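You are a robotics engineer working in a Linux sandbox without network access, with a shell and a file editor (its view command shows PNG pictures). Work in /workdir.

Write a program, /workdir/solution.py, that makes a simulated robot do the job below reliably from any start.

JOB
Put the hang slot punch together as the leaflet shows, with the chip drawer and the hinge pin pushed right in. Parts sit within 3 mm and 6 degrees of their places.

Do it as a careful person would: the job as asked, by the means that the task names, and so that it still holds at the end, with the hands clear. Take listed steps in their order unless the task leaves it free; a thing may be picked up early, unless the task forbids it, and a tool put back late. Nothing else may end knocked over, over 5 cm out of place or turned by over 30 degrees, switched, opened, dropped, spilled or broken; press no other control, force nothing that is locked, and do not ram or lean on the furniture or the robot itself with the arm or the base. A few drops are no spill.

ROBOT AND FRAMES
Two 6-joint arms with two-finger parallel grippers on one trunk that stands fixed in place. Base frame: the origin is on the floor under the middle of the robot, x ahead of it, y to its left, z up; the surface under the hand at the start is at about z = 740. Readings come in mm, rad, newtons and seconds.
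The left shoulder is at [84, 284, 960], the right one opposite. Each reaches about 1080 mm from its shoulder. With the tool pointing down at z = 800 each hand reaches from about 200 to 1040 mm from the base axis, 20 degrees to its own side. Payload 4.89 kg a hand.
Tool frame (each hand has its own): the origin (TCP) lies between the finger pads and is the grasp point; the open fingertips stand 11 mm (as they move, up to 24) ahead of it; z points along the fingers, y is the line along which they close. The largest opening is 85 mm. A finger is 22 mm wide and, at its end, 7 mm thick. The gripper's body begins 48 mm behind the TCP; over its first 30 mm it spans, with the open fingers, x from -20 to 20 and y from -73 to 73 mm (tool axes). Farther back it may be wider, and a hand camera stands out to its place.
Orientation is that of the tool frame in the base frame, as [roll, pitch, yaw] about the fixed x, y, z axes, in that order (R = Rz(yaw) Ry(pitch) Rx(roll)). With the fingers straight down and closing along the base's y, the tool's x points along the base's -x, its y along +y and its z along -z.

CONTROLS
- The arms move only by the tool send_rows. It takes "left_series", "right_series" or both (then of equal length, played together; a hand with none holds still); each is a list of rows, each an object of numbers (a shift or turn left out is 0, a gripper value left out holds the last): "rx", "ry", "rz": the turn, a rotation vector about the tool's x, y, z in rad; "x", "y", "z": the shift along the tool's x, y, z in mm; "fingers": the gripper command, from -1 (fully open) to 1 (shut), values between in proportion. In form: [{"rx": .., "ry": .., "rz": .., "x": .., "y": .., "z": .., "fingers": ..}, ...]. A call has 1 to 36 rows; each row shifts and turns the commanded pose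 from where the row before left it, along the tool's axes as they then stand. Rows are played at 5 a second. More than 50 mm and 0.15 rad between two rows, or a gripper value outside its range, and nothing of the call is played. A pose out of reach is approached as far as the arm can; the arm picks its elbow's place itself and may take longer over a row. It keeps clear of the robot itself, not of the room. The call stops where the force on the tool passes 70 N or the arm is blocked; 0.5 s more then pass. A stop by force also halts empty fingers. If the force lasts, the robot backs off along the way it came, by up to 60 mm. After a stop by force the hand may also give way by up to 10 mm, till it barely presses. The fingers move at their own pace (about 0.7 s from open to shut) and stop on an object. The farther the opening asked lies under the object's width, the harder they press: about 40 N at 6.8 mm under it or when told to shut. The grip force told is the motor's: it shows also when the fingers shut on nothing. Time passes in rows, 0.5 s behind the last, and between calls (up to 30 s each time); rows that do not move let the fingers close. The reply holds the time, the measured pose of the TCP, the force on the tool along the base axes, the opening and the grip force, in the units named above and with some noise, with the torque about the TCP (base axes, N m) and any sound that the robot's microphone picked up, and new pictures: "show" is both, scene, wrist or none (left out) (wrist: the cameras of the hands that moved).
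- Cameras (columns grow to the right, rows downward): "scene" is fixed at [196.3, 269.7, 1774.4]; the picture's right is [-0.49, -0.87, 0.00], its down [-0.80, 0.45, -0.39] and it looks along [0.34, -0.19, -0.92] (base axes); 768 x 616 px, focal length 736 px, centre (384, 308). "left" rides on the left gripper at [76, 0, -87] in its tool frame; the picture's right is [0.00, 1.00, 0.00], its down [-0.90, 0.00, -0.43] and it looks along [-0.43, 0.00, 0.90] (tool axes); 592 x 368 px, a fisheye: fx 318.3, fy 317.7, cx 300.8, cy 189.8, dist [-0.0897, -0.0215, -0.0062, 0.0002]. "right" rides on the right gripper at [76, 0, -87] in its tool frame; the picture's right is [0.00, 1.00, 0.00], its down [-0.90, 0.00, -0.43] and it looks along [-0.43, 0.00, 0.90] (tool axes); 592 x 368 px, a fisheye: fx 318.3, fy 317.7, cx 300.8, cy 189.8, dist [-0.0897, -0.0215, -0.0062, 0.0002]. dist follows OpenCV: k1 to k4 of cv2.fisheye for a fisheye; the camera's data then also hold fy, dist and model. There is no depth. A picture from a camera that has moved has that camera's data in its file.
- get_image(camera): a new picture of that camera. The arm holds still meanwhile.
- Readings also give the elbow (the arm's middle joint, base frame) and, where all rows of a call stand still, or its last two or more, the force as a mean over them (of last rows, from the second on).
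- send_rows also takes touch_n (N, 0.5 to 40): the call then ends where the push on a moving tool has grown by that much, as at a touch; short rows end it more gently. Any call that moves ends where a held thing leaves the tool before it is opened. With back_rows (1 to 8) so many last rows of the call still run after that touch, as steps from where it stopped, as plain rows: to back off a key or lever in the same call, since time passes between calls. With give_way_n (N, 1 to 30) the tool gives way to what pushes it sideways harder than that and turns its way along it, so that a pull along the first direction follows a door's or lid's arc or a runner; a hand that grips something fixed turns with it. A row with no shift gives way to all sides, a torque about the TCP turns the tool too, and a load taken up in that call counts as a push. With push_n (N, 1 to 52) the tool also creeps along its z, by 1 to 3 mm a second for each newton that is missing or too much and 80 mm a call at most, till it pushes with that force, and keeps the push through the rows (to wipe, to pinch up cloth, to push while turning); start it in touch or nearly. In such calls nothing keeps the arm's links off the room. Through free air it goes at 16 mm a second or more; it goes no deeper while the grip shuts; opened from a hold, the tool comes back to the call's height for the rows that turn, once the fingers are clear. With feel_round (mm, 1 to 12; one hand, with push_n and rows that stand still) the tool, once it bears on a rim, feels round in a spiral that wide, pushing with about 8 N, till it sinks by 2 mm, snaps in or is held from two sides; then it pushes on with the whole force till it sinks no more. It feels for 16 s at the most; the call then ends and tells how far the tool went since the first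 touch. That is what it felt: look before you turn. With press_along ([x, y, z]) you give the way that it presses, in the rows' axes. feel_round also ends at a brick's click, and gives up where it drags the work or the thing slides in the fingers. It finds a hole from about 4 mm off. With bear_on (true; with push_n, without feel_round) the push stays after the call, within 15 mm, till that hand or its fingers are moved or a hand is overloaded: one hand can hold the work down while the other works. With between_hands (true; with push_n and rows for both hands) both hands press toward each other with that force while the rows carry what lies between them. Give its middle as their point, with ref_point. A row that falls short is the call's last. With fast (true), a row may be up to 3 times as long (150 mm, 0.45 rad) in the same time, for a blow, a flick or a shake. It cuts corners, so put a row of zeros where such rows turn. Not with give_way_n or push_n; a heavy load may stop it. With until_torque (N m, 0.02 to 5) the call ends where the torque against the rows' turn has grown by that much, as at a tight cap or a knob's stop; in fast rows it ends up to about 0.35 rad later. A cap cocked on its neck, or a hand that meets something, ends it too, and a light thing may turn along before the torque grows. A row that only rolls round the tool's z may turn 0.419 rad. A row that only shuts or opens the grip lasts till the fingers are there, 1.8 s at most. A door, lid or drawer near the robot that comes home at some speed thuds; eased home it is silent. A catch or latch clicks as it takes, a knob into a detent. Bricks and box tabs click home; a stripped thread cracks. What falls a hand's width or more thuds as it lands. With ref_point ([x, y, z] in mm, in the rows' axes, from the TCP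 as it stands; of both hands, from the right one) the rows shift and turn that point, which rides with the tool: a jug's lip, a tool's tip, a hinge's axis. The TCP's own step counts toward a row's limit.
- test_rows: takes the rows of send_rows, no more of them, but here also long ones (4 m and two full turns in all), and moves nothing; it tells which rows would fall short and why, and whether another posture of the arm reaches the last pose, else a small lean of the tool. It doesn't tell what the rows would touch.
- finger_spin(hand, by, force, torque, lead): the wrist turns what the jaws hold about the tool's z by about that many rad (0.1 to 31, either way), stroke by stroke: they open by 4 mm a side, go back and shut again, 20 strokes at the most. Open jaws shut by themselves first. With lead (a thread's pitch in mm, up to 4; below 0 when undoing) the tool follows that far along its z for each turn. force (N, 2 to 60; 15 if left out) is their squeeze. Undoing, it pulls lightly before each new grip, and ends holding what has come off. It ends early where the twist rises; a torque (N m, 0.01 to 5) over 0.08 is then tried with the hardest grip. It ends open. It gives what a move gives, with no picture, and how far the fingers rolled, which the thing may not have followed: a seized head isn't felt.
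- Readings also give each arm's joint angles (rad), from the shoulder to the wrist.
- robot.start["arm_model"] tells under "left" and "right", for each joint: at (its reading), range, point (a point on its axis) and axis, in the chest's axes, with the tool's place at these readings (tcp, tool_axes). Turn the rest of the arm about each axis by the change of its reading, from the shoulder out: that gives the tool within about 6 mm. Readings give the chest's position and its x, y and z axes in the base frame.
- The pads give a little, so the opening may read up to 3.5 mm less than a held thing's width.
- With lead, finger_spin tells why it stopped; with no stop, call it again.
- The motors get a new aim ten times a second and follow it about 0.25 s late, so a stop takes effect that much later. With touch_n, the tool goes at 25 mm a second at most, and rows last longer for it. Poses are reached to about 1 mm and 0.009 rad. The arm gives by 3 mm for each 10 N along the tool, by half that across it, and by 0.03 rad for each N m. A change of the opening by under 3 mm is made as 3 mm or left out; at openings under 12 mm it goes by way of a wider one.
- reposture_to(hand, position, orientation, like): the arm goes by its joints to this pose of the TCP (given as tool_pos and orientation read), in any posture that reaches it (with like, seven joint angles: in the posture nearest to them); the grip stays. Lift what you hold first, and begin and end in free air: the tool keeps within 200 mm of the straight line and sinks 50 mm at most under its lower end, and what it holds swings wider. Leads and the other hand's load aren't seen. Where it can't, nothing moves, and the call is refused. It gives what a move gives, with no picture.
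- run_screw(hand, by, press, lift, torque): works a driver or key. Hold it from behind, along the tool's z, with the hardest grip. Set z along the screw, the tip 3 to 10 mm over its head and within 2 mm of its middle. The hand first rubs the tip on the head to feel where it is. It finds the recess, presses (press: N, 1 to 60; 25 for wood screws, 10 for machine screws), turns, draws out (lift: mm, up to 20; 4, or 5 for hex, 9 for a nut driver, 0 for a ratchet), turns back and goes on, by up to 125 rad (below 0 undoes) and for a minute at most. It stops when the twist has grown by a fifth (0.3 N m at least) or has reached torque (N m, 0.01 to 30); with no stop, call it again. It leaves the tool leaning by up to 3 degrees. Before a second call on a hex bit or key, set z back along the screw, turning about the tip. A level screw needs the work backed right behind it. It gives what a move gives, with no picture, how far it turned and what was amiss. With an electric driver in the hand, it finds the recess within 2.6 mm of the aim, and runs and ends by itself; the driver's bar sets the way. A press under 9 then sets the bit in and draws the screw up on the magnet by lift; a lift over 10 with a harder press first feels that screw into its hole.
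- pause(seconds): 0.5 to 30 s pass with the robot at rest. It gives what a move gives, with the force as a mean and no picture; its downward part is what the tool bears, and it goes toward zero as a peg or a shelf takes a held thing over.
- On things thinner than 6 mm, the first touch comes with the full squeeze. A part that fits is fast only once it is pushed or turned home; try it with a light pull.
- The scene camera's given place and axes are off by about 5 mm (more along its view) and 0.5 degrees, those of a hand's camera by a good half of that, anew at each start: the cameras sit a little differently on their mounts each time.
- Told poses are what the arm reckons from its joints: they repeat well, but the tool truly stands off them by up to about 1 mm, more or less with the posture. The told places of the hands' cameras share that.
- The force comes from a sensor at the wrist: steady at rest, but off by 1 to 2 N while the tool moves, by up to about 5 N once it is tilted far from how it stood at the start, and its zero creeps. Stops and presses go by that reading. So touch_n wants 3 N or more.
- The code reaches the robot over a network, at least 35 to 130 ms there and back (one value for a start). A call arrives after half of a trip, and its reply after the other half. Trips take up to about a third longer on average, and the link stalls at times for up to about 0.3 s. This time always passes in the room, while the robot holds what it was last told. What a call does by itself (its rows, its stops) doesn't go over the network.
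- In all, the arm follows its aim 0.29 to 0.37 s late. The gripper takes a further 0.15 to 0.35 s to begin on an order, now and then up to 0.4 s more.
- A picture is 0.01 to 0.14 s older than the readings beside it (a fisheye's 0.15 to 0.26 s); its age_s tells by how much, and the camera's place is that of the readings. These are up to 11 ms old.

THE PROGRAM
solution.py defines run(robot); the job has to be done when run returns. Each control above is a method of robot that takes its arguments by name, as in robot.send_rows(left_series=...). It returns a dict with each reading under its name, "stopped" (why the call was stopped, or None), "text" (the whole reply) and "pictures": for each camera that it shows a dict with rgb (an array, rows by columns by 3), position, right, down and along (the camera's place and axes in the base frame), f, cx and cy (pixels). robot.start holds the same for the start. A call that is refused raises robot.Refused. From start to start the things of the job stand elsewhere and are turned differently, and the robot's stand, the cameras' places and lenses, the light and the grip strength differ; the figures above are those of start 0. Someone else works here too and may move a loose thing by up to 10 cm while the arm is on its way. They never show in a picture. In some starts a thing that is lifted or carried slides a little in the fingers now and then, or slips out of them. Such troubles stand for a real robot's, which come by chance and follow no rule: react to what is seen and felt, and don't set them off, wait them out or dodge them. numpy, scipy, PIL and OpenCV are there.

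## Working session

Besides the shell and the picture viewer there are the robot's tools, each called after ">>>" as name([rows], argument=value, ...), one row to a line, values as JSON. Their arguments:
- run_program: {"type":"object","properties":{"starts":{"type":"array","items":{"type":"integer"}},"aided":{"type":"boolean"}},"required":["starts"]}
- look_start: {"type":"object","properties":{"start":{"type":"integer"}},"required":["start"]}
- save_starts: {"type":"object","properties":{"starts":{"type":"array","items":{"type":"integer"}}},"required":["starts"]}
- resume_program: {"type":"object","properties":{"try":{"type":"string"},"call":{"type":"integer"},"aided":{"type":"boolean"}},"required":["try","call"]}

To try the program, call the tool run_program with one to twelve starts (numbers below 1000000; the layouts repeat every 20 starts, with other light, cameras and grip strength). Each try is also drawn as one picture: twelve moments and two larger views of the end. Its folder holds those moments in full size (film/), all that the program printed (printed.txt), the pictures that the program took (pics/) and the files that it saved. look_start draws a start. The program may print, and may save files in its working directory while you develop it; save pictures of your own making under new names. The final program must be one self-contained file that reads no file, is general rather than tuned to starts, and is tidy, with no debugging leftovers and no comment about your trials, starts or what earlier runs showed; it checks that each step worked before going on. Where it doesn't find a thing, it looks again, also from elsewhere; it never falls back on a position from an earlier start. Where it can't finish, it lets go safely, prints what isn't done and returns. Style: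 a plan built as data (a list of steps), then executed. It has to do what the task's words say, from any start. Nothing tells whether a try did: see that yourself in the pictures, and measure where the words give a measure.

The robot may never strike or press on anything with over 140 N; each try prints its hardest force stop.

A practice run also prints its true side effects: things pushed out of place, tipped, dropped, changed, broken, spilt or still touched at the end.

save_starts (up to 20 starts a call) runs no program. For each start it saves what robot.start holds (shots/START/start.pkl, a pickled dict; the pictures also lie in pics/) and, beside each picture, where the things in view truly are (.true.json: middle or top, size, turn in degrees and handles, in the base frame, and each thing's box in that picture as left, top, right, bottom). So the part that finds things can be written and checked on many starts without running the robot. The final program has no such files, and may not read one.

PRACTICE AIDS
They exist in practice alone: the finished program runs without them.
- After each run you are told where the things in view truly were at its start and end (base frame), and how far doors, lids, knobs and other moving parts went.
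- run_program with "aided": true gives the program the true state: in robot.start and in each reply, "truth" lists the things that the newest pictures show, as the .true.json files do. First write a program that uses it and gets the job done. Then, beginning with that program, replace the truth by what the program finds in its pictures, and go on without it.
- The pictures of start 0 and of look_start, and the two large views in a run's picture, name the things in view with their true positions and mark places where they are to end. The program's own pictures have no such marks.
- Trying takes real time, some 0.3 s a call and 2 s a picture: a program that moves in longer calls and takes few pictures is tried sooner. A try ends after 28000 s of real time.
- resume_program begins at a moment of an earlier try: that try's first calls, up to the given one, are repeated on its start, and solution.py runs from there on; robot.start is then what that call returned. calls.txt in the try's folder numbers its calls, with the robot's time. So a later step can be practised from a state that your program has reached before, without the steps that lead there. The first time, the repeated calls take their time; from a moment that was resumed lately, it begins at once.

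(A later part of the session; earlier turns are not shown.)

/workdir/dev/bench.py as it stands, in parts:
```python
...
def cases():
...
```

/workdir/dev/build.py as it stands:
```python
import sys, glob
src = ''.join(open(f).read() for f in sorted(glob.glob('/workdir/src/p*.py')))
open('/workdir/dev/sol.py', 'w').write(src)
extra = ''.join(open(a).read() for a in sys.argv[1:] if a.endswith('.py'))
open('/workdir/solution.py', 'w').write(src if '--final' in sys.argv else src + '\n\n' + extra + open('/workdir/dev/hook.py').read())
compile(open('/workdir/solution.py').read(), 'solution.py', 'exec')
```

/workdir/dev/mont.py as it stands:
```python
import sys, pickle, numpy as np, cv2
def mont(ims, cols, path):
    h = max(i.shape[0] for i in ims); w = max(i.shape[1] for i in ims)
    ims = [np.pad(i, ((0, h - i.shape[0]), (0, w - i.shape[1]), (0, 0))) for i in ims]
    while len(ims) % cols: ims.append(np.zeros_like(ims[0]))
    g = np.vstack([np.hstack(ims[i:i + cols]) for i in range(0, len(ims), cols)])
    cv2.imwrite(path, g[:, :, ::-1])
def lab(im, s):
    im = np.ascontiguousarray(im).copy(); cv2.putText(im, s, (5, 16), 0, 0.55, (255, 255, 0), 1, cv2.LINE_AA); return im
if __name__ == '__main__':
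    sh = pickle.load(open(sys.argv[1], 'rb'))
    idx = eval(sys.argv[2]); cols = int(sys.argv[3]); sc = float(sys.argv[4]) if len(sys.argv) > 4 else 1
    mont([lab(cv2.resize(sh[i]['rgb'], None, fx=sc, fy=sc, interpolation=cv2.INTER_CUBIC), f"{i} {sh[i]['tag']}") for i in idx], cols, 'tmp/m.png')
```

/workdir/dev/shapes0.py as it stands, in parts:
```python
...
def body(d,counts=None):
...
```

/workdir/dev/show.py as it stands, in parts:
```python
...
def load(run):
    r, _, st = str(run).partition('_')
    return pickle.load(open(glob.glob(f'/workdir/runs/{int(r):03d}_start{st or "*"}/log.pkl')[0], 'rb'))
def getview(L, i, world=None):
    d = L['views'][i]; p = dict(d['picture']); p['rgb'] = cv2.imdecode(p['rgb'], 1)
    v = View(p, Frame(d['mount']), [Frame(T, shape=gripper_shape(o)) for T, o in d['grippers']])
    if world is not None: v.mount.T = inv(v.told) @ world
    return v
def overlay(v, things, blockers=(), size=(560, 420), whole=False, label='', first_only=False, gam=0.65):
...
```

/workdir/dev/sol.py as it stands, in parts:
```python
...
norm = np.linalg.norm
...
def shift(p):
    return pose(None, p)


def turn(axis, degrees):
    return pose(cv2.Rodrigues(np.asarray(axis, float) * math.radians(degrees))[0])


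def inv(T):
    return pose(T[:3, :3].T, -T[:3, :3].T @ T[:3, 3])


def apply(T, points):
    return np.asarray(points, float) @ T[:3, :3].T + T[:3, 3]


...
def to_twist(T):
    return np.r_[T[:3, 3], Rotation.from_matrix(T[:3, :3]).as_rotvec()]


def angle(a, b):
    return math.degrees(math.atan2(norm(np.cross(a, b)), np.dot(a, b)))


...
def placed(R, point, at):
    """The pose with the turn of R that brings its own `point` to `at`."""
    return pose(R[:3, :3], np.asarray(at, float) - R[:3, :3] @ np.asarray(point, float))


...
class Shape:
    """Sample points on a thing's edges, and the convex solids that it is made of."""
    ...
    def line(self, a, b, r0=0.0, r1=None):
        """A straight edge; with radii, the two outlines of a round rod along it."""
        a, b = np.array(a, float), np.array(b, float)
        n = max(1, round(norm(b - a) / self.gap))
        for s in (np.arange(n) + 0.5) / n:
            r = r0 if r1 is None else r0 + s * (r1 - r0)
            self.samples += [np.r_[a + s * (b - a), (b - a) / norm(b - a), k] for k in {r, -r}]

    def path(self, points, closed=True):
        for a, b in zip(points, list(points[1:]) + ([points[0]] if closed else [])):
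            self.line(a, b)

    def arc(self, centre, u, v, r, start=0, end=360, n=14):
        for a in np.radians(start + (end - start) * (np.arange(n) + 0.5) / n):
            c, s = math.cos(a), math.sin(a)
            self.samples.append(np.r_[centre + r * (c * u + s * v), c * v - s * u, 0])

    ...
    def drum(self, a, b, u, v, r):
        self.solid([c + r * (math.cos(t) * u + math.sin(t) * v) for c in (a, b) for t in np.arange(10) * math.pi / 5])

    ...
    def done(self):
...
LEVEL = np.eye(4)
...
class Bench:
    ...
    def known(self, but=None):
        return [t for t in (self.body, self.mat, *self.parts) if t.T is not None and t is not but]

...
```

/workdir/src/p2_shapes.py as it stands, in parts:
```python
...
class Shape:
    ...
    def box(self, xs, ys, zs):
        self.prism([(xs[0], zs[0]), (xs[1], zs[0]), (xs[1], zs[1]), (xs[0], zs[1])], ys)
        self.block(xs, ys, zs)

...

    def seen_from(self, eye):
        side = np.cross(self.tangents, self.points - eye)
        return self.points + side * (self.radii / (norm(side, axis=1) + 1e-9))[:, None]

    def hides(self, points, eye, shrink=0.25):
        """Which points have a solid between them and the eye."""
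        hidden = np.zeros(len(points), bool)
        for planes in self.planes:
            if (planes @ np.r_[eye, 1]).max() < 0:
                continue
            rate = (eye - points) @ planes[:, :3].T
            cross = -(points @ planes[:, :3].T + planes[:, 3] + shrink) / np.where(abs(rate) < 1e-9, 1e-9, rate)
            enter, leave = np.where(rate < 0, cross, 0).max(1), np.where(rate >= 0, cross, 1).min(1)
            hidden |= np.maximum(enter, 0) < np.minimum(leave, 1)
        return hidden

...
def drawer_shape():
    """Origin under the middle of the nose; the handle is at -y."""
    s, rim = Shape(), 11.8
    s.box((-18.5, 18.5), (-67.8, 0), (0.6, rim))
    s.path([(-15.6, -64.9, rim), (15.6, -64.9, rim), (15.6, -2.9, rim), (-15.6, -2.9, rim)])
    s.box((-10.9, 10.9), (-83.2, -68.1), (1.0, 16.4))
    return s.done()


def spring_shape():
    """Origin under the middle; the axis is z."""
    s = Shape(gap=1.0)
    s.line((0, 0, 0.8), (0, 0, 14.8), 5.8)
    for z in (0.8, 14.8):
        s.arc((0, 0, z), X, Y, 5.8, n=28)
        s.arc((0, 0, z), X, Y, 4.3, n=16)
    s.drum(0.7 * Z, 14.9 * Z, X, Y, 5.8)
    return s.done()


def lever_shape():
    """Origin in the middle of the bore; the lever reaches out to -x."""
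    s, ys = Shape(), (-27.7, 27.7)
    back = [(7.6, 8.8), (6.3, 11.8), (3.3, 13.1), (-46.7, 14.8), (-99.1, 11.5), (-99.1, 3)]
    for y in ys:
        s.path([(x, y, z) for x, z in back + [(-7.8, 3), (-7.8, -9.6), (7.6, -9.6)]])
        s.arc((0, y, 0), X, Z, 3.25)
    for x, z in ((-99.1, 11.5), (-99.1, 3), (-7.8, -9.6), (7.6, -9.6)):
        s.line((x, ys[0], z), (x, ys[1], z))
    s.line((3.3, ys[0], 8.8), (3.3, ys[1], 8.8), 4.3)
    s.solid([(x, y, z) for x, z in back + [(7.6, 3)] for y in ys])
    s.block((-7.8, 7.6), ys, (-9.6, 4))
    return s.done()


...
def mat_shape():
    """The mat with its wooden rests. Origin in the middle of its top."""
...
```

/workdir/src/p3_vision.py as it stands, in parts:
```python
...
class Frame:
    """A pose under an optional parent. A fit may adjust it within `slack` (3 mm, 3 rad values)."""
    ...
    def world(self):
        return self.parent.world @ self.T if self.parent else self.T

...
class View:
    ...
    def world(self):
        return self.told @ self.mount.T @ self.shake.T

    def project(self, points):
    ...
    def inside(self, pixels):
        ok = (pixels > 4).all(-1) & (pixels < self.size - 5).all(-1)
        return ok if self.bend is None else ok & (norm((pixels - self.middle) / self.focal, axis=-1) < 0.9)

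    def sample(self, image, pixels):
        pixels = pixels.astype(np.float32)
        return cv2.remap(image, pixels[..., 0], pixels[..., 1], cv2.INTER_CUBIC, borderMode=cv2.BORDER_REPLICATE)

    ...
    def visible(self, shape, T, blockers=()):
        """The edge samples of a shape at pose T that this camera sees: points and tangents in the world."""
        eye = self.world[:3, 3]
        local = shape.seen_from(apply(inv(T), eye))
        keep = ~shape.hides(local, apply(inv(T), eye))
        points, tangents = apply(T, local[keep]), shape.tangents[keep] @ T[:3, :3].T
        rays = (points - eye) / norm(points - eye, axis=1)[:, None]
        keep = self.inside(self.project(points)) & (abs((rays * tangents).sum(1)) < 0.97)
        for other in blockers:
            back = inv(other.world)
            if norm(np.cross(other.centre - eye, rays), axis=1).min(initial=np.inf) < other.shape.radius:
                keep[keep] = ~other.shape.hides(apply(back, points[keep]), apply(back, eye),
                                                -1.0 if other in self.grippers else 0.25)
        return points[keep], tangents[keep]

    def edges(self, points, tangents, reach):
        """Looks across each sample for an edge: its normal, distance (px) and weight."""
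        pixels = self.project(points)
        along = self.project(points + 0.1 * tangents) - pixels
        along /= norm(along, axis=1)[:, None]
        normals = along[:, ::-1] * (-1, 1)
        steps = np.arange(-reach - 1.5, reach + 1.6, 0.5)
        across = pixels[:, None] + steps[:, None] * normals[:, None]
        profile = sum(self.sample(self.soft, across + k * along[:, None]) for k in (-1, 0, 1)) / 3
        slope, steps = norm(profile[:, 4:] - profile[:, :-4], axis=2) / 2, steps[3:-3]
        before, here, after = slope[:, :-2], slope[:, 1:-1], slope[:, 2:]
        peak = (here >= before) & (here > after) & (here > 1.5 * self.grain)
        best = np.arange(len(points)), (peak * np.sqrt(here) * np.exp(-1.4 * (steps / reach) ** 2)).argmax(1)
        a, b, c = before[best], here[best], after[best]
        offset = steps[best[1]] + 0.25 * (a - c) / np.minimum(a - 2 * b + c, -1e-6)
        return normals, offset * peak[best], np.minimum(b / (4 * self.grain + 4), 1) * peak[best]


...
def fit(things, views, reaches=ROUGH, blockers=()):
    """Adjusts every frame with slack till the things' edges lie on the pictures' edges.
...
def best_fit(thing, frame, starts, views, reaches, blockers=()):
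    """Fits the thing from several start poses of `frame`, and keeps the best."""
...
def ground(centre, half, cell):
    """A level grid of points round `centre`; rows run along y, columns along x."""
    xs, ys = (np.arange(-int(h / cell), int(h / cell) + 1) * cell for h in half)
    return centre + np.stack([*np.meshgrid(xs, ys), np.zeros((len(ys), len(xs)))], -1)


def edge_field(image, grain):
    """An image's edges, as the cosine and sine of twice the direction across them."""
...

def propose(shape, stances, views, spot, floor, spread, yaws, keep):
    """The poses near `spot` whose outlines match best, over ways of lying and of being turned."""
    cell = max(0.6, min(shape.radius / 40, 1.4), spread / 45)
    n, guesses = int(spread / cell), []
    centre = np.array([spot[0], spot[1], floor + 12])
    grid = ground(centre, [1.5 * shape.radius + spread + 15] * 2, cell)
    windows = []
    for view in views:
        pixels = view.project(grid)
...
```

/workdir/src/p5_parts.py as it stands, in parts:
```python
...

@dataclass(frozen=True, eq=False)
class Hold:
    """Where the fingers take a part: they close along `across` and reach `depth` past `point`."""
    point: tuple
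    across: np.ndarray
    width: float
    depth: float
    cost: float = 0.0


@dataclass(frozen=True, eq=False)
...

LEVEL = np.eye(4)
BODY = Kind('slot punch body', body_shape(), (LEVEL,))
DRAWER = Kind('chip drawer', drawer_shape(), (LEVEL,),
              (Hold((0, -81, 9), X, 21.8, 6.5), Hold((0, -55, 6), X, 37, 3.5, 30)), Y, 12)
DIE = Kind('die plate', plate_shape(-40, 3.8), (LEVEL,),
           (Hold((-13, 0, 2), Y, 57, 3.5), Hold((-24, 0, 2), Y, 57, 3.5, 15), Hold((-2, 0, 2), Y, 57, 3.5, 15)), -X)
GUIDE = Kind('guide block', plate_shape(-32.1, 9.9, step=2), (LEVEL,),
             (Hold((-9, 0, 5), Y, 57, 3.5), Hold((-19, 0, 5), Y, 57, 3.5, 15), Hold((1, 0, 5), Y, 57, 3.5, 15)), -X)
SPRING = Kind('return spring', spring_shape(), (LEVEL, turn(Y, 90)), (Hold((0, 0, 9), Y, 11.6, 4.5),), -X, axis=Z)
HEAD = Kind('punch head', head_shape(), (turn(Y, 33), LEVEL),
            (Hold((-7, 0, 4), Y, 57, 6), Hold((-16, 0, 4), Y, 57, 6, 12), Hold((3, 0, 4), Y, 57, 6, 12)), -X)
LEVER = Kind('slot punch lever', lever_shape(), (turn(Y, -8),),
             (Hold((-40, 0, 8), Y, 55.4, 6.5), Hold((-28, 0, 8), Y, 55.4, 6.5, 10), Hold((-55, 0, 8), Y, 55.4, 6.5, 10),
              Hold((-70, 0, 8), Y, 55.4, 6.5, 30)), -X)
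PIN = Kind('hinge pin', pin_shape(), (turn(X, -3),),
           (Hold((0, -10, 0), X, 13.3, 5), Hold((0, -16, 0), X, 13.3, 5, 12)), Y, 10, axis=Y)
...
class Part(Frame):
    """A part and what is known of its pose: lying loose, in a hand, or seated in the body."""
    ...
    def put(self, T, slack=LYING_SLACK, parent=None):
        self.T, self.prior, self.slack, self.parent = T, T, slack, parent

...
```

View /workdir/tmp/m.png

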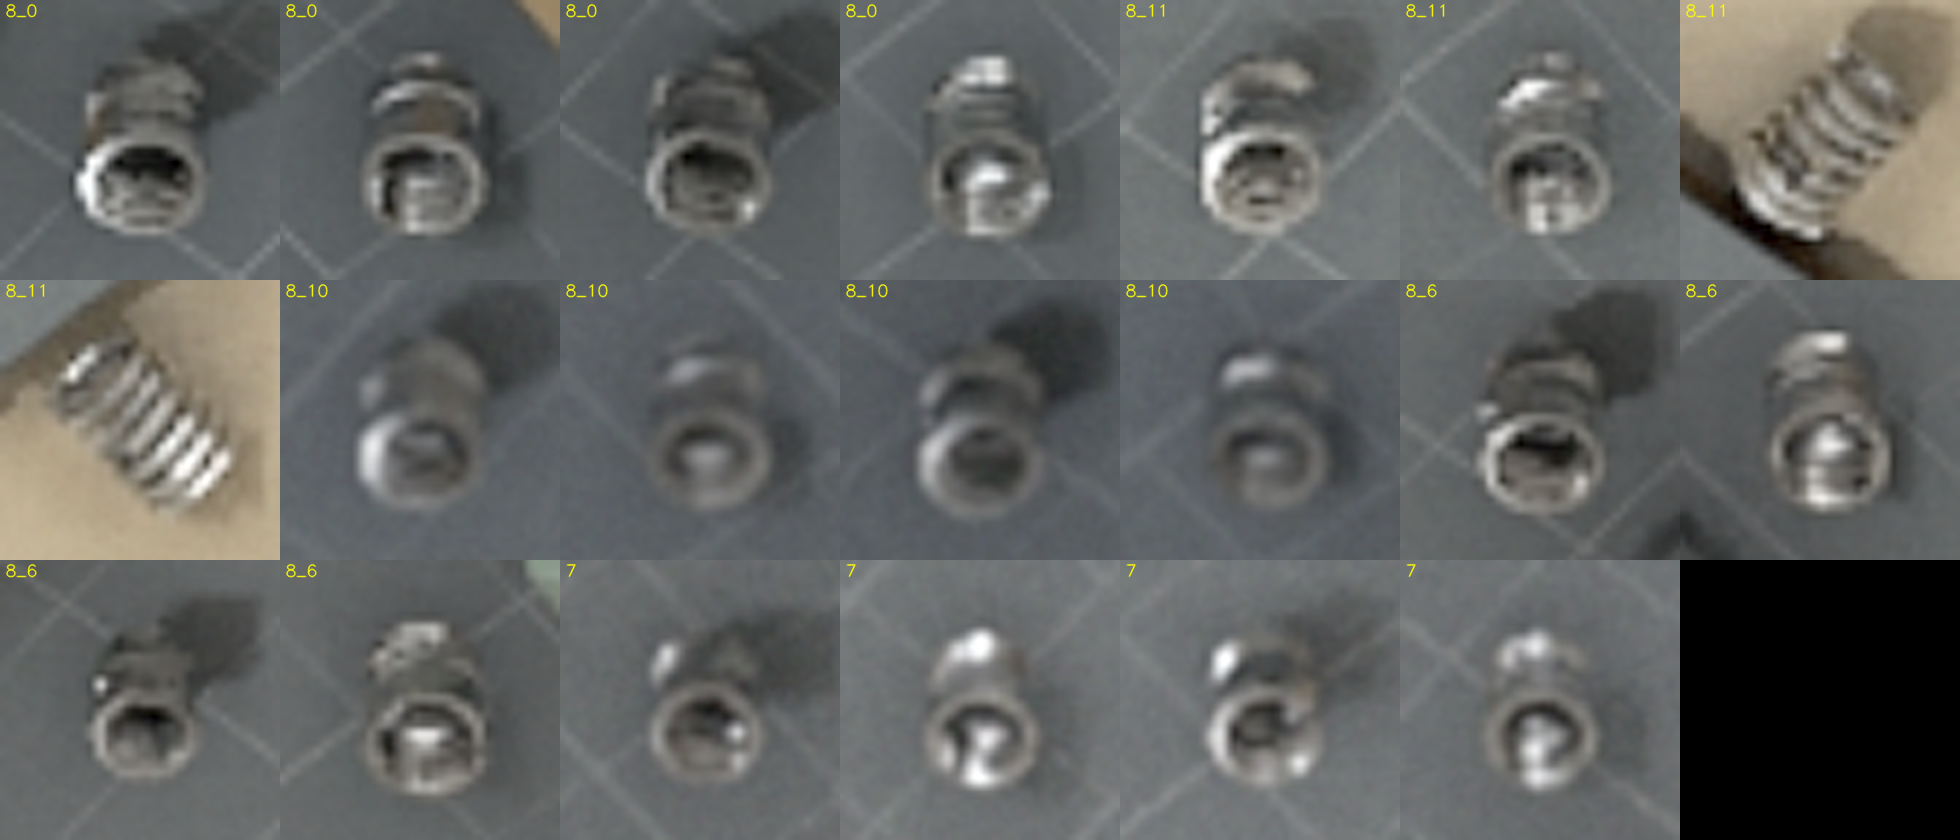

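```bash
cd /workdir && cat > tmp/t10.py <<'E'
import sys, time; sys.path.insert(0,'/workdir/dev')
from show import *
C=[c for c in pickle.load(open('tmp/cases.pkl','rb')) if c[2]=='return spring']; LL={}; V=[]
for run,idx,name,t,m in C:
    L=LL.setdefault(run,None) or load(run); LL[run]=L
    views=[getview(L,i) for i in idx]
    for v in views: v.mount.T=m
    V.append((run,views,np.array(t['centre'],float)))
def spring(top,ro,ri,coils,side=5.8,gap=1.0):
    s = Shape(gap=gap)
    s.line((0, 0, 0.8), (0, 0, top), side)
    for z in (15.6-top, top):
        s.arc((0, 0, z), X, Y, ro, n=28)
        s.arc((0, 0, z), X, Y, ri, n=20)
    for z in np.linspace(15.6-top,top,coils+2)[1:-1]: s.arc((0,0,z),X,Y,ro,n=12)
    s.drum((15.5-top) * Z, (top+.1) * Z, X, Y, min(ro,side))
    return s.done()
def trial(sh,show=False):
    out=[];ims=[]
    for run,views,c in V:
        p=Frame(LEVEL,shape=sh); res=[]
        for stance,yaws,slack in ((LEVEL,[0],(20,20,1,.01,.01,.01)),(turn(Y,90),range(0,180,15),(1,20,20,.3,.01,.01))):
            for floor in (746,740):
                st=propose(sh,[stance],views,c+(5,-5,0),floor,25,yaws,2)
                p.slack=slack
                for v in views: v.shake.T=np.eye(4)
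                best_fit(p,p,st,views,(4,3,2,2,2)); res.append((p.score,p.T))
        s,T=max(res,key=lambda r:r[0]); p.T=T
        out.append((s,*(p.centre-c),angle(T[:3,2],Z)))
        if show:
            print(run,[round(r[0],2) for r in res],(p.centre-c).round(1),T[:3,2].round(2)); ims+=[overlay(v,[p],size=(280,280)) for v in views]
    if show: mont(ims,7,'tmp/m.png')
    return np.array(out)
if __name__=='__main__':
  for args in ((14.8,5.8,4.3,0),(15.3,5.8,4.3,0),(15.3,5.8,3.9,0),(15.3,6.1,3.9,0),(15.3,5.6,3.9,0),(15.3,5.8,3.9,3),(15.3,5.8,3.9,6)):
    o=trial(spring(*args)); print(args,o[:,0].round(2),o[:,1:4].mean(0).round(2),o[:,1:4].std(0).round(2),o[:,4].round())
E
python3 tmp/t10.py
```

```text
(14.8, 5.8, 4.3, 0) [0.73 0.72 0.7  0.48 0.58 0.6  0.74 0.72 0.7  0.69] [ 0.01  0.41 -0.34] [0.45 1.56 0.44] [ 0.  0.  0. 90.  0.  0.  0.  0.  0.  0.]
(15.3, 5.8, 4.3, 0) [0.73 0.72 0.7  0.54 0.59 0.61 0.7  0.69 0.71 0.67] [-0.09  0.01 -0.3 ] [0.4  0.39 0.46] [ 0.  0.  0. 90.  0.  0.  0.  0.  0.  0.]
(15.3, 5.8, 3.9, 0) [0.7  0.69 0.67 0.59 0.63 0.64 0.67 0.69 0.7  0.68] [-0.13 -0.04 -0.29] [0.33 0.31 0.37] [ 0.  0.  0. 90.  0.  0.  0.  0.  0.  0.]
(15.3, 6.1, 3.9, 0) [0.62 0.61 0.6  0.56 0.61 0.65 0.58 0.63 0.66 0.65] [ 0.03 -0.02 -0.54] [0.35 0.32 0.39] [ 0.  0.  0. 90.  0.  0.  0.  0.  0.  0.]
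(15.3, 5.6, 3.9, 0) [0.68 0.66 0.66 0.59 0.6  0.59 0.68 0.66 0.66 0.64] [-0.18 -0.05 -0.19] [0.31 0.28 0.31] [ 0.  0.  0. 90.  0.  0.  0.  0.  0.  0.]
(15.3, 5.8, 3.9, 3) [0.66 0.64 0.64 0.57 0.58 0.6  0.65 0.66 0.64 0.63] [-0.11 -0.06 -0.29] [0.27 0.25 0.34] [ 0.  0.  0. 90.  0.  0.  0.  0.  0.  0.]
(15.3, 5.8, 3.9, 6) [0.65 0.62 0.62 0.58 0.57 0.58 0.63 0.65 0.46 0.61] [ 0.1   0.02 -0.31] [0.73 0.37 0.35] [ 0.  0.  0. 90.  0.  0.  0.  0.  0.  0.]
```

```bash
cd /workdir && python3 - <<'E'
p='src/p2_shapes.py'; s=open(p).read()
a=s.index("    s.line((0, 0, 0.8), (0, 0, 14.8), 5.8)"); b=s.index("def lever_shape")
s=s[:a]+'''    s.line(0.8 * Z, 14.8 * Z, 5.8)
    for z in (0.3, 15.3):
        s.arc(z * Z, X, Y, 5.8, n=28)
        s.arc(z * Z, X, Y, 4.0, n=20)
    s.drum(0.2 * Z, 15.4 * Z, X, Y, 5.8)
    return s.done()


'''+s[b:]
s=s.replace("""    s.box((-10.9, 10.9), (-83.2, -68.1), (1.0, 16.4))""","""    s.gap = 1.0
    s.box((-10.9, 10.9), (-83.2, -68.1), (1.0, 16.4))""")
open(p,'w').write(s)

p='src/p3_vision.py'; s=open(p).read()
a=s.index("def propose(")
s=s[:a]+'''def propose(shape, stances, views, spot, spread, known):
    """Poses within `spread` of a spot on the ground, each with how well its outline matches the views."""
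    cell = float(np.clip(shape.radius / 28, 0.7, 2.0))
    n, centre, windows, guesses = int(spread / cell), spot + 12 * Z, [], []
    grid = ground(centre, [1.3 * shape.radius + spread + 12] * 2, cell)
    for view in views:
        pixels = view.project(grid)
        field = edge_field(view.sample(view.soft, pixels), view.grain)
        field *= (view.inside(pixels) & (view.sample(view.covered(known), pixels) == 0))[..., None]
        windows.append(np.lib.stride_tricks.sliding_window_view(field, (2 * n + 1,) * 2, (0, 1)))
    for stance in stances:
        for yaw in stance.yaws:
            T = placed(turn(Z, yaw) @ stance.pose, shape.centre, centre)
            T[2, 3] += spot[2] - apply(T, shape.corners)[:, 2].min()
            total, count = 0, 0
            for view, window in zip(views, windows):
                eye = view.world[:3, 3]
                points, tangents = shape.outline(T, eye)
                a, b = ((eye + (p - eye) * ((centre[2] - eye[2]) / (p[:, 2:] - eye[2])))[::2, :2]
                        for p in (points, points + tangents))
                twice = 2 * np.arctan2(*(b - a).T[::-1])
                i, j = np.clip(np.round((a - grid[0, 0, :2]) / cell).astype(int) - n, 0, len(window) - 1).T
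                total = total - np.tensordot(np.c_[np.cos(twice), np.sin(twice)].astype(np.float32), window[j, i], 2)
                count += len(a)
            j, i = np.unravel_index(total.argmax(), total.shape)
            guesses.append(Guess(total.max() / count, shift(((i - n) * cell, (j - n) * cell, 0)) @ T, stance, views))
    return guesses


@dataclass(eq=False)
class Guess:
    score: float
    T: np.ndarray
    stance: object
    views: list


def best_guesses(guesses, keep):
    """The best guesses that differ clearly from one another."""
    best = []
    for guess in sorted(guesses, key=lambda g: -g.score):
        if len(best) < keep and all(norm(to_twist(inv(b.T) @ guess.T) * (1, 1, 1, 30, 30, 30)) > 13 for b in best):
            best.append(guess)
    return best


'''
a=s.index("        eye = self.world[:3, 3]\n        local = "); b=s.index("        for other in blockers:")
s=s[:a]+'''        eye = self.world[:3, 3]
        points, tangents = shape.outline(T, eye)
        rays, keep = (points - eye) / norm(points - eye, axis=1)[:, None], self.inside(self.project(points))
'''+s[b:]
s=s.replace('''    def edges(self, points, tangents, reach):''','''    def covered(self, things):
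        """A mask of the pixels that show the grippers or these things."""
        mask, eye = np.zeros(self.rgb.shape[:2], np.uint8), self.world
        for thing in (*things, *self.grippers):
            for solid in thing.shape.solids:
                corners = apply(thing.world, solid)
                if (apply(inv(eye), corners)[:, 2] > 20).all():
                    cv2.fillConvexPoly(mask, cv2.convexHull(np.int32(np.round(self.project(corners)))), 1)
        return cv2.dilate(mask, np.ones((5, 5), np.uint8))

    def edges(self, points, tangents, reach):''')
open(p,'w').write(s)

p='src/p2_shapes.py'; s=open(p).read()
a=s.index("    def seen_from("); b=s.index("    def hides(")
s=s[:a]+'''    def outline(self, T, eye):
        """The edge samples that face the eye when the shape is at pose T: points and tangents in the world."""
        eye = apply(inv(T), eye)
        side = np.cross(self.tangents, self.points - eye)
        across = norm(side, axis=1) + 1e-9
        points = self.points + side * (self.radii / across)[:, None]
        keep = ~self.hides(points, eye) & (across > 0.24 * norm(self.points - eye, axis=1))
        return apply(T, points[keep]), self.tangents[keep] @ T[:3, :3].T

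'''+s[b:]
open(p,'w').write(s)

p='src/p5_parts.py'; s=open(p).read()
s=s.replace('''@dataclass(frozen=True, eq=False)
class Kind:''','''@dataclass(frozen=True, eq=False)
class Stance:
    """A way for a part to lie, the turns in which to look for it so, and how freely a fit may move it."""
    pose: np.ndarray
    yaws: range = range(0, 360, 10)
    slack: tuple = (20, 20, 20, 0.3, 0.3, 0.3)


@dataclass(frozen=True, eq=False)
class Kind:''')
s=s.replace("LEVEL = np.eye(4)\n","""LEVEL = np.eye(4)
FLAT = (Stance(LEVEL),)
UPRIGHT = Stance(LEVEL, range(1), (20, 20, 1, 0.01, 0.01, 0.01))
ON_ITS_SIDE = Stance(turn(Y, 90), range(0, 180, 15), (1, 20, 20, 0.3, 0.01, 0.01))
""")
s=s.replace("(LEVEL,)","FLAT").replace("FLAT = (Stance(LEVEL),)","FLAT = (Stance(LEVEL),)").replace("(LEVEL, turn(Y, 90))","(UPRIGHT, ON_ITS_SIDE)")
s=s.replace("(turn(Y, 33), LEVEL)","(Stance(turn(Y, 33)), Stance(LEVEL))").replace("(turn(Y, -8),)","(Stance(turn(Y, -8)),)").replace("(turn(X, -3),)","(Stance(turn(X, -3)),)")
open(p,'w').write(s)
E
python3 dev/build.py
cat > tmp/t11.py <<'E'
import sys, time, json; sys.path.insert(0,'/workdir/dev')
from show import *
C=pickle.load(open('tmp/cases.pkl','rb'))
for run in sys.argv[1:]:
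    L=load(run); ms=[c[4] for c in C if c[0]==run]
    views=[getview(L,i) for i in (5,6,7,18,19,20)]
    for k,v in enumerate(views): v.mount.T=ms[0] if k<3 else ms[-1]
    truth={}
    for i in (5,6,7,18,19,20,0):
        for t in L['views'][i]['truth']: truth[t['name'],tuple(t['centre'])]=t
    m=[np.array(c) for n,c in truth if 'mat' in n][0]; m[2]=746
    mat=Frame(shift(m),shape=mat_shape()); body=Part(BODY); body.put(L['fits'][1]['things'][0][1]); known=[mat,body]
    for kind in (LEVER,DRAWER,HEAD,DIE,GUIDE,PIN,SPRING,SPRING):
        t0=time.time(); G=[]
        for v,y in zip(views,(60,230,400,-60,-230,-400)):
            for dx,dy in itertools.product((-140,0,140),(-45,45)):
                G+=propose(kind.shape,kind.stances,[v],m+(dx,y+dy,0),70,known)
        t1=time.time(); out=[]
        for g in best_guesses(G,7):
            p=Part(kind); p.put(g.T,g.stance.slack)
            vs=[v for v in views if len(v.visible(p.shape,p.T,v.grippers)[0])>0.8*len(p.shape.outline(p.T,v.world[:3,3])[0])] or g.views
            for v in vs: v.shake.T=np.eye(4)
            fit([p],vs,(5,4,3,2,2),known)
            d=min(norm(p.centre[:2]-c[:2]) for n,c in truth if n==kind.name)
            out.append((p.score,g.score,d,p,len(vs)))
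        best=max(out,key=lambda o:o[0]); known.append(best[3])
        print(run,kind.name[-6:],f'{t1-t0:.1f} {time.time()-t1:.1f}','OK ' if best[2]<6 else 'BAD',' '.join(f"{'*' if o[2]<6 else ''}{o[1]:.2f}>{o[0]:.2f}({o[4]})" for o in out),round(best[2],1))
E
python3 tmp/t11.py 8_0 8_11 & python3 tmp/t11.py 8_10 8_6; wait
```

```text
8_10  lever 21.4 0.5 OK  *0.49>0.71(1) 0.42>0.36(2) *0.42>0.44(1) 0.41>0.27(2) 0.37>0.32(2) 0.35>0.41(2) 0.34>0.29(2) 2.9
8_10 drawer 31.0 0.7 OK  *0.49>0.84(2) 0.39>0.63(2) 0.31>0.19(2) 0.29>0.17(2) 0.27>0.13(2) 0.27>0.40(1) 0.27>0.32(1) 2.1
8_10 h head 52.9 1.0 BAD *0.37>0.59(2) 0.36>0.40(2) 0.36>0.41(2) 0.31>0.62(1) 0.30>0.34(2) 0.30>0.33(2) 0.29>0.44(2) 8.9
8_10  plate 25.8 0.7 OK  0.36>0.47(2) 0.36>0.52(2) *0.34>0.60(2) *0.33>0.49(2) *0.31>0.56(2) 0.30>0.53(2) 0.29>0.55(2) 1.4
8_10  block 27.8 1.0 OK  *0.38>0.61(2) *0.35>0.71(2) 0.32>0.29(2) 0.29>0.25(2) 0.28>0.30(2) 0.28>0.27(2) 0.27>0.32(2) 0.8
8_10 ge pin 18.5 0.9 BAD 0.57>0.33(2) 0.54>0.36(2) 0.54>0.47(2) 0.54>0.18(2) 0.54>0.30(2) 0.53>0.39(2) 0.53>0.28(1) 710.1
8_10 spring 19.2 0.5 BAD 0.48>0.34(1) 0.47>0.35(2) 0.47>0.62(1) 0.46>0.40(2) 0.44>0.68(1) 0.44>0.32(2) 0.43>0.60(1) 299.0
8_10 spring 17.3 0.6 BAD 0.48>0.34(1) 0.47>0.35(2) 0.47>0.62(1) 0.45>0.41(2) 0.44>0.58(1) 0.44>0.32(2) 0.43>0.31(2) 251.5
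8_6  lever 20.1 1.3 OK  *0.44>0.80(1) 0.40>0.27(2) 0.40>0.29(2) *0.38>0.45(1) 0.36>0.41(2) 0.35>0.29(2) 0.34>0.30(2) 1.6
8_6 drawer 31.8 1.6 OK  *0.47>0.60(3) 0.44>0.44(2) 0.29>0.25(2) 0.28>0.23(2) 0.28>0.19(2) 0.27>0.20(2) 0.27>0.26(2) 1.3
8_6 h head 62.1 1.1 OK  0.31>0.49(2) 0.31>0.48(2) 0.31>0.35(2) *0.31>0.84(1) 0.30>0.34(2) 0.27>0.24(2) 0.27>0.48(1) 2.0
8_6  plate 26.3 1.2 BAD 0.33>0.57(2) 0.32>0.57(2) 0.30>0.50(2) *0.28>0.48(2) *0.28>0.49(2) *0.26>0.43(2) 0.26>0.57(2) 119.0
8_6  block 28.9 1.0 BAD 0.26>0.28(2) 0.25>0.29(2) 0.25>0.33(2) 0.25>0.41(1) 0.25>0.29(2) 0.24>0.34(2) 0.24>0.34(2) 180.4
8_6 ge pin 21.0 0.9 BAD 0.59>0.35(2) 0.55>0.43(2) 0.54>0.26(2) 0.54>0.31(2) 0.52>0.35(2) 0.51>0.53(3) 0.51>0.46(3) 297.3
8_6 spring 19.0 0.4 BAD 0.52>0.44(1) 0.51>0.58(1) 0.50>0.05(1) 0.46>0.36(2) 0.46>0.33(1) 0.46>0.32(2) 0.44>0.65(1) 217.7
8_6 spring 18.6 0.5 BAD 0.52>0.43(1) 0.51>0.58(1) 0.50>0.05(1) 0.47>0.36(2) 0.46>0.33(1) 0.46>0.32(2) 0.44>0.39(2) 308.1
8_0  lever 21.3 0.6 OK  *0.50>0.91(1) *0.47>0.75(1) 0.42>0.32(2) 0.40>0.28(2) 0.37>0.22(2) 0.36>0.28(2) 0.36>0.40(2) 1.0
8_0 drawer 31.0 0.7 BAD 0.33>0.52(1) *0.29>0.41(1) 0.27>0.38(2) 0.26>0.19(2) 0.26>0.18(2) 0.26>0.38(1) 0.25>0.19(2) 15.6
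8_0 h head 53.5 1.0 OK  0.29>0.33(2) 0.29>0.32(2) *0.29>0.80(1) 0.28>0.27(3) 0.28>0.36(2) 0.28>0.22(2) 0.27>0.62(1) 0.9
8_0  plate 25.7 0.9 BAD 0.33>0.52(2) 0.32>0.53(2) 0.28>0.59(2) *0.27>0.52(2) 0.27>0.56(2) *0.27>0.52(2) 0.27>0.53(2) 119.9
8_0  block 27.8 1.2 BAD 0.26>0.34(2) 0.25>0.30(2) 0.25>0.28(2) 0.25>0.33(2) 0.25>0.44(2) 0.24>0.59(2) 0.24>0.40(2) 108.3
8_0 ge pin 18.1 0.5 BAD 0.57>0.43(2) 0.56>0.27(2) 0.54>0.45(2) 0.54>0.21(2) 0.54>0.28(2) 0.53>0.51(2) 0.51>0.36(3) 702.0
8_0 spring 19.3 0.5 OK  0.52>0.51(2) 0.52>0.35(2) *0.50>0.70(2) 0.48>0.40(2) 0.48>0.37(1) 0.46>0.35(2) 0.45>0.35(2) 0.3
8_0 spring 18.4 0.9 BAD 0.52>0.51(2) 0.52>0.35(2) 0.49>0.37(1) 0.49>0.40(2) 0.46>0.35(2) 0.45>0.35(2) 0.43>0.64(1) 305.3
8_11  lever 20.5 0.9 OK  0.42>0.30(2) 0.42>0.35(2) 0.38>0.28(2) 0.37>0.32(2) 0.37>0.44(2) *0.35>0.70(1) *0.35>0.63(1) 2.4
8_11 drawer 31.8 1.9 OK  *0.42>0.59(1) 0.34>0.44(1) 0.33>0.34(2) 0.28>0.29(2) 0.28>0.34(2) 0.26>0.21(2) 0.26>0.21(2) 0.7
8_11 h head 61.1 1.2 BAD 0.33>0.40(2) 0.33>0.39(2) 0.31>0.38(2) 0.30>0.34(2) 0.28>0.32(2) 0.28>0.25(2) 0.28>0.29(3) 133.6
8_11  plate 26.4 1.1 OK  0.28>0.43(2) 0.28>0.44(2) *0.28>0.50(2) 0.27>0.45(2) 0.26>0.38(2) 0.26>0.36(2) 0.25>0.36(2) 3.6
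8_11  block 29.6 1.2 BAD 0.27>0.41(2) 0.26>0.31(2) 0.26>0.33(2) 0.26>0.24(2) 0.25>0.29(2) 0.25>0.28(1) 0.25>0.27(2) 240.4
8_11 ge pin 20.6 1.0 BAD 0.57>0.29(2) 0.56>0.35(2) 0.54>0.34(2) 0.52>0.37(2) 0.52>0.49(2) 0.50>0.50(2) 0.50>0.33(2) 225.6
8_11 spring 18.7 0.7 BAD 0.49>0.35(2) 0.48>0.67(1) 0.48>0.44(2) 0.47>0.37(1) 0.44>0.53(1) 0.44>0.42(2) 0.43>0.49(2) 117.6
8_11 spring 17.6 0.4 BAD 0.49>0.34(2) 0.48>0.44(2) 0.47>0.37(1) 0.44>0.53(1) 0.44>0.43(2) 0.44>0.52(2) 0.43>0.49(2) 9.5
```

```bash
cd /workdir && ls -la . src dev tmp | head -120
```

```text
.:
total 96
drwxr-xr-x  9 agent agent  4096 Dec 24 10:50 .
drwxr-xr-x 22 root  root   4096 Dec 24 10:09 ..
drwxr-xr-x  2 agent agent  4096 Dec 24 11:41 dev
drwxr-xr-x  2 agent agent  4096 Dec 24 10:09 pics
drwxr-xr-x 12 agent agent  4096 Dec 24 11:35 runs
drwxr-xr-x 22 agent agent  4096 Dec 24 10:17 shots
-rw-r--r--  1 agent agent 56699 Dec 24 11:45 solution.py
drwxr-xr-x  2 agent agent  4096 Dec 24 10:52 src
drwxr-xr-x  3 agent agent  4096 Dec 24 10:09 start0
drwxr-xr-x  2 agent agent  4096 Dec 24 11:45 tmp

dev:
total 160
drwxr-xr-x 2 agent agent  4096 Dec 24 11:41 .
drwxr-xr-x 9 agent agent  4096 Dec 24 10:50 ..
-rw-r--r-- 1 agent agent  2915 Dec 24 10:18 base0.py
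-rw-r--r-- 1 agent agent  1832 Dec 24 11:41 bench.py
-rw-r--r-- 1 agent agent   417 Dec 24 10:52 build.py
-rw-r--r-- 1 agent agent  4102 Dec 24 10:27 bundle.py
-rw-r--r-- 1 agent agent   849 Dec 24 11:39 calls.py
-rw-r--r-- 1 agent agent  1051 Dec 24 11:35 collect.py
-rw-r--r-- 1 agent agent   519 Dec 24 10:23 crop.py
-rw-r--r-- 1 agent agent  5346 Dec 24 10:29 fit0.py
-rw-r--r-- 1 agent agent  2319 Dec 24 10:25 geom.py
-rw-r--r-- 1 agent agent   570 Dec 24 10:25 gridcal.py
-rw-r--r-- 1 agent agent  2681 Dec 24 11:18 hook.py
-rw-r--r-- 1 agent agent   570 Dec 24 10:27 m1.py
-rw-r--r-- 1 agent agent   666 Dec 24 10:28 m2.py
-rw-r--r-- 1 agent agent  1266 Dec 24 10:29 m3.py
-rw-r--r-- 1 agent agent   440 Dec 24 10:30 m4.py
-rw-r--r-- 1 agent agent   547 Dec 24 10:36 m5.py
-rw-r--r-- 1 agent agent  1413 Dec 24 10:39 m6.py
-rw-r--r-- 1 agent agent   866 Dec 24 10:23 mont.py
-rw-r--r-- 1 agent agent  1385 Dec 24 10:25 orth.py
-rw-r--r-- 1 agent agent  6642 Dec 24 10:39 shapes0.py
-rw-r--r-- 1 agent agent  3026 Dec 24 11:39 show.py
-rw-r--r-- 1 agent agent 54016 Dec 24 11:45 sol.py

src:
total 72
drwxr-xr-x 2 agent agent  4096 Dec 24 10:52 .
drwxr-xr-x 9 agent agent  4096 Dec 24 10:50 ..
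-rw-r--r-- 1 agent agent  2083 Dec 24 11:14 p1_geometry.py
-rw-r--r-- 1 agent agent 11351 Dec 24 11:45 p2_shapes.py
-rw-r--r-- 1 agent agent 13030 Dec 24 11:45 p3_vision.py
-rw-r--r-- 1 agent agent  7443 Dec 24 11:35 p4_arm.py
-rw-r--r-- 1 agent agent  3565 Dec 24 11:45 p5_parts.py
-rw-r--r-- 1 agent agent 16544 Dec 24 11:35 p7_job.py

tmp:
total 21884
drwxr-xr-x 2 agent agent    4096 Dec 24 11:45 .
drwxr-xr-x 9 agent agent    4096 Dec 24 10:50 ..
-rw-r--r-- 1 agent agent 2059993 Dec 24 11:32 a.png
-rw-r--r-- 1 agent agent 1006858 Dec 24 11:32 b.png
-rw-r--r-- 1 agent agent    6513 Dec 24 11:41 cases.pkl
-rw-r--r-- 1 agent agent 1761880 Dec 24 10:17 leaf0.png
-rw-r--r-- 1 agent agent 1317307 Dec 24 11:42 m.png
-rw-r--r-- 1 agent agent    1069 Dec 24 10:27 m1.pkl
-rw-r--r-- 1 agent agent    2993 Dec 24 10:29 m2.pkl
-rw-r--r-- 1 agent agent 2112156 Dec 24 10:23 m2.png
-rw-r--r-- 1 agent agent    2590 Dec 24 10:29 m3.pkl
-rw-r--r-- 1 agent agent     369 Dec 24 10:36 m5.pkl
-rw-r--r-- 1 agent agent 2864962 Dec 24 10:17 scenes0.png
-rw-r--r-- 1 agent agent 2763929 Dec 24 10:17 scenes1.png
-rw-r--r-- 1 agent agent 2948121 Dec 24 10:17 scenes2.png
-rw-r--r-- 1 agent agent 2844730 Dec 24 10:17 scenes3.png
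-rw-r--r-- 1 agent agent 2604143 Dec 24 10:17 scenes4.png
-rw-r--r-- 1 agent agent     546 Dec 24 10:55 t1.py
-rw-r--r-- 1 agent agent    1861 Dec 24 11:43 t10.py
-rw-r--r-- 1 agent agent    1651 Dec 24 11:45 t11.py
-rw-r--r-- 1 agent agent     934 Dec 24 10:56 t2.py
-rw-r--r-- 1 agent agent     927 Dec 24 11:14 t3.py
-rw-r--r-- 1 agent agent     795 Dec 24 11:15 t4.py
-rw-r--r-- 1 agent agent     463 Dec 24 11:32 t5.py
-rw-r--r-- 1 agent agent     897 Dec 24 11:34 t6.py
-rw-r--r-- 1 agent agent     766 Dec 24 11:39 t7.py
-rw-r--r-- 1 agent agent     972 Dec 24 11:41 t8.py
-rw-r--r-- 1 agent agent    1102 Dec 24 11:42 t9.py
-rw-r--r-- 1 agent agent   32500 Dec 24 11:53 top.txt
```

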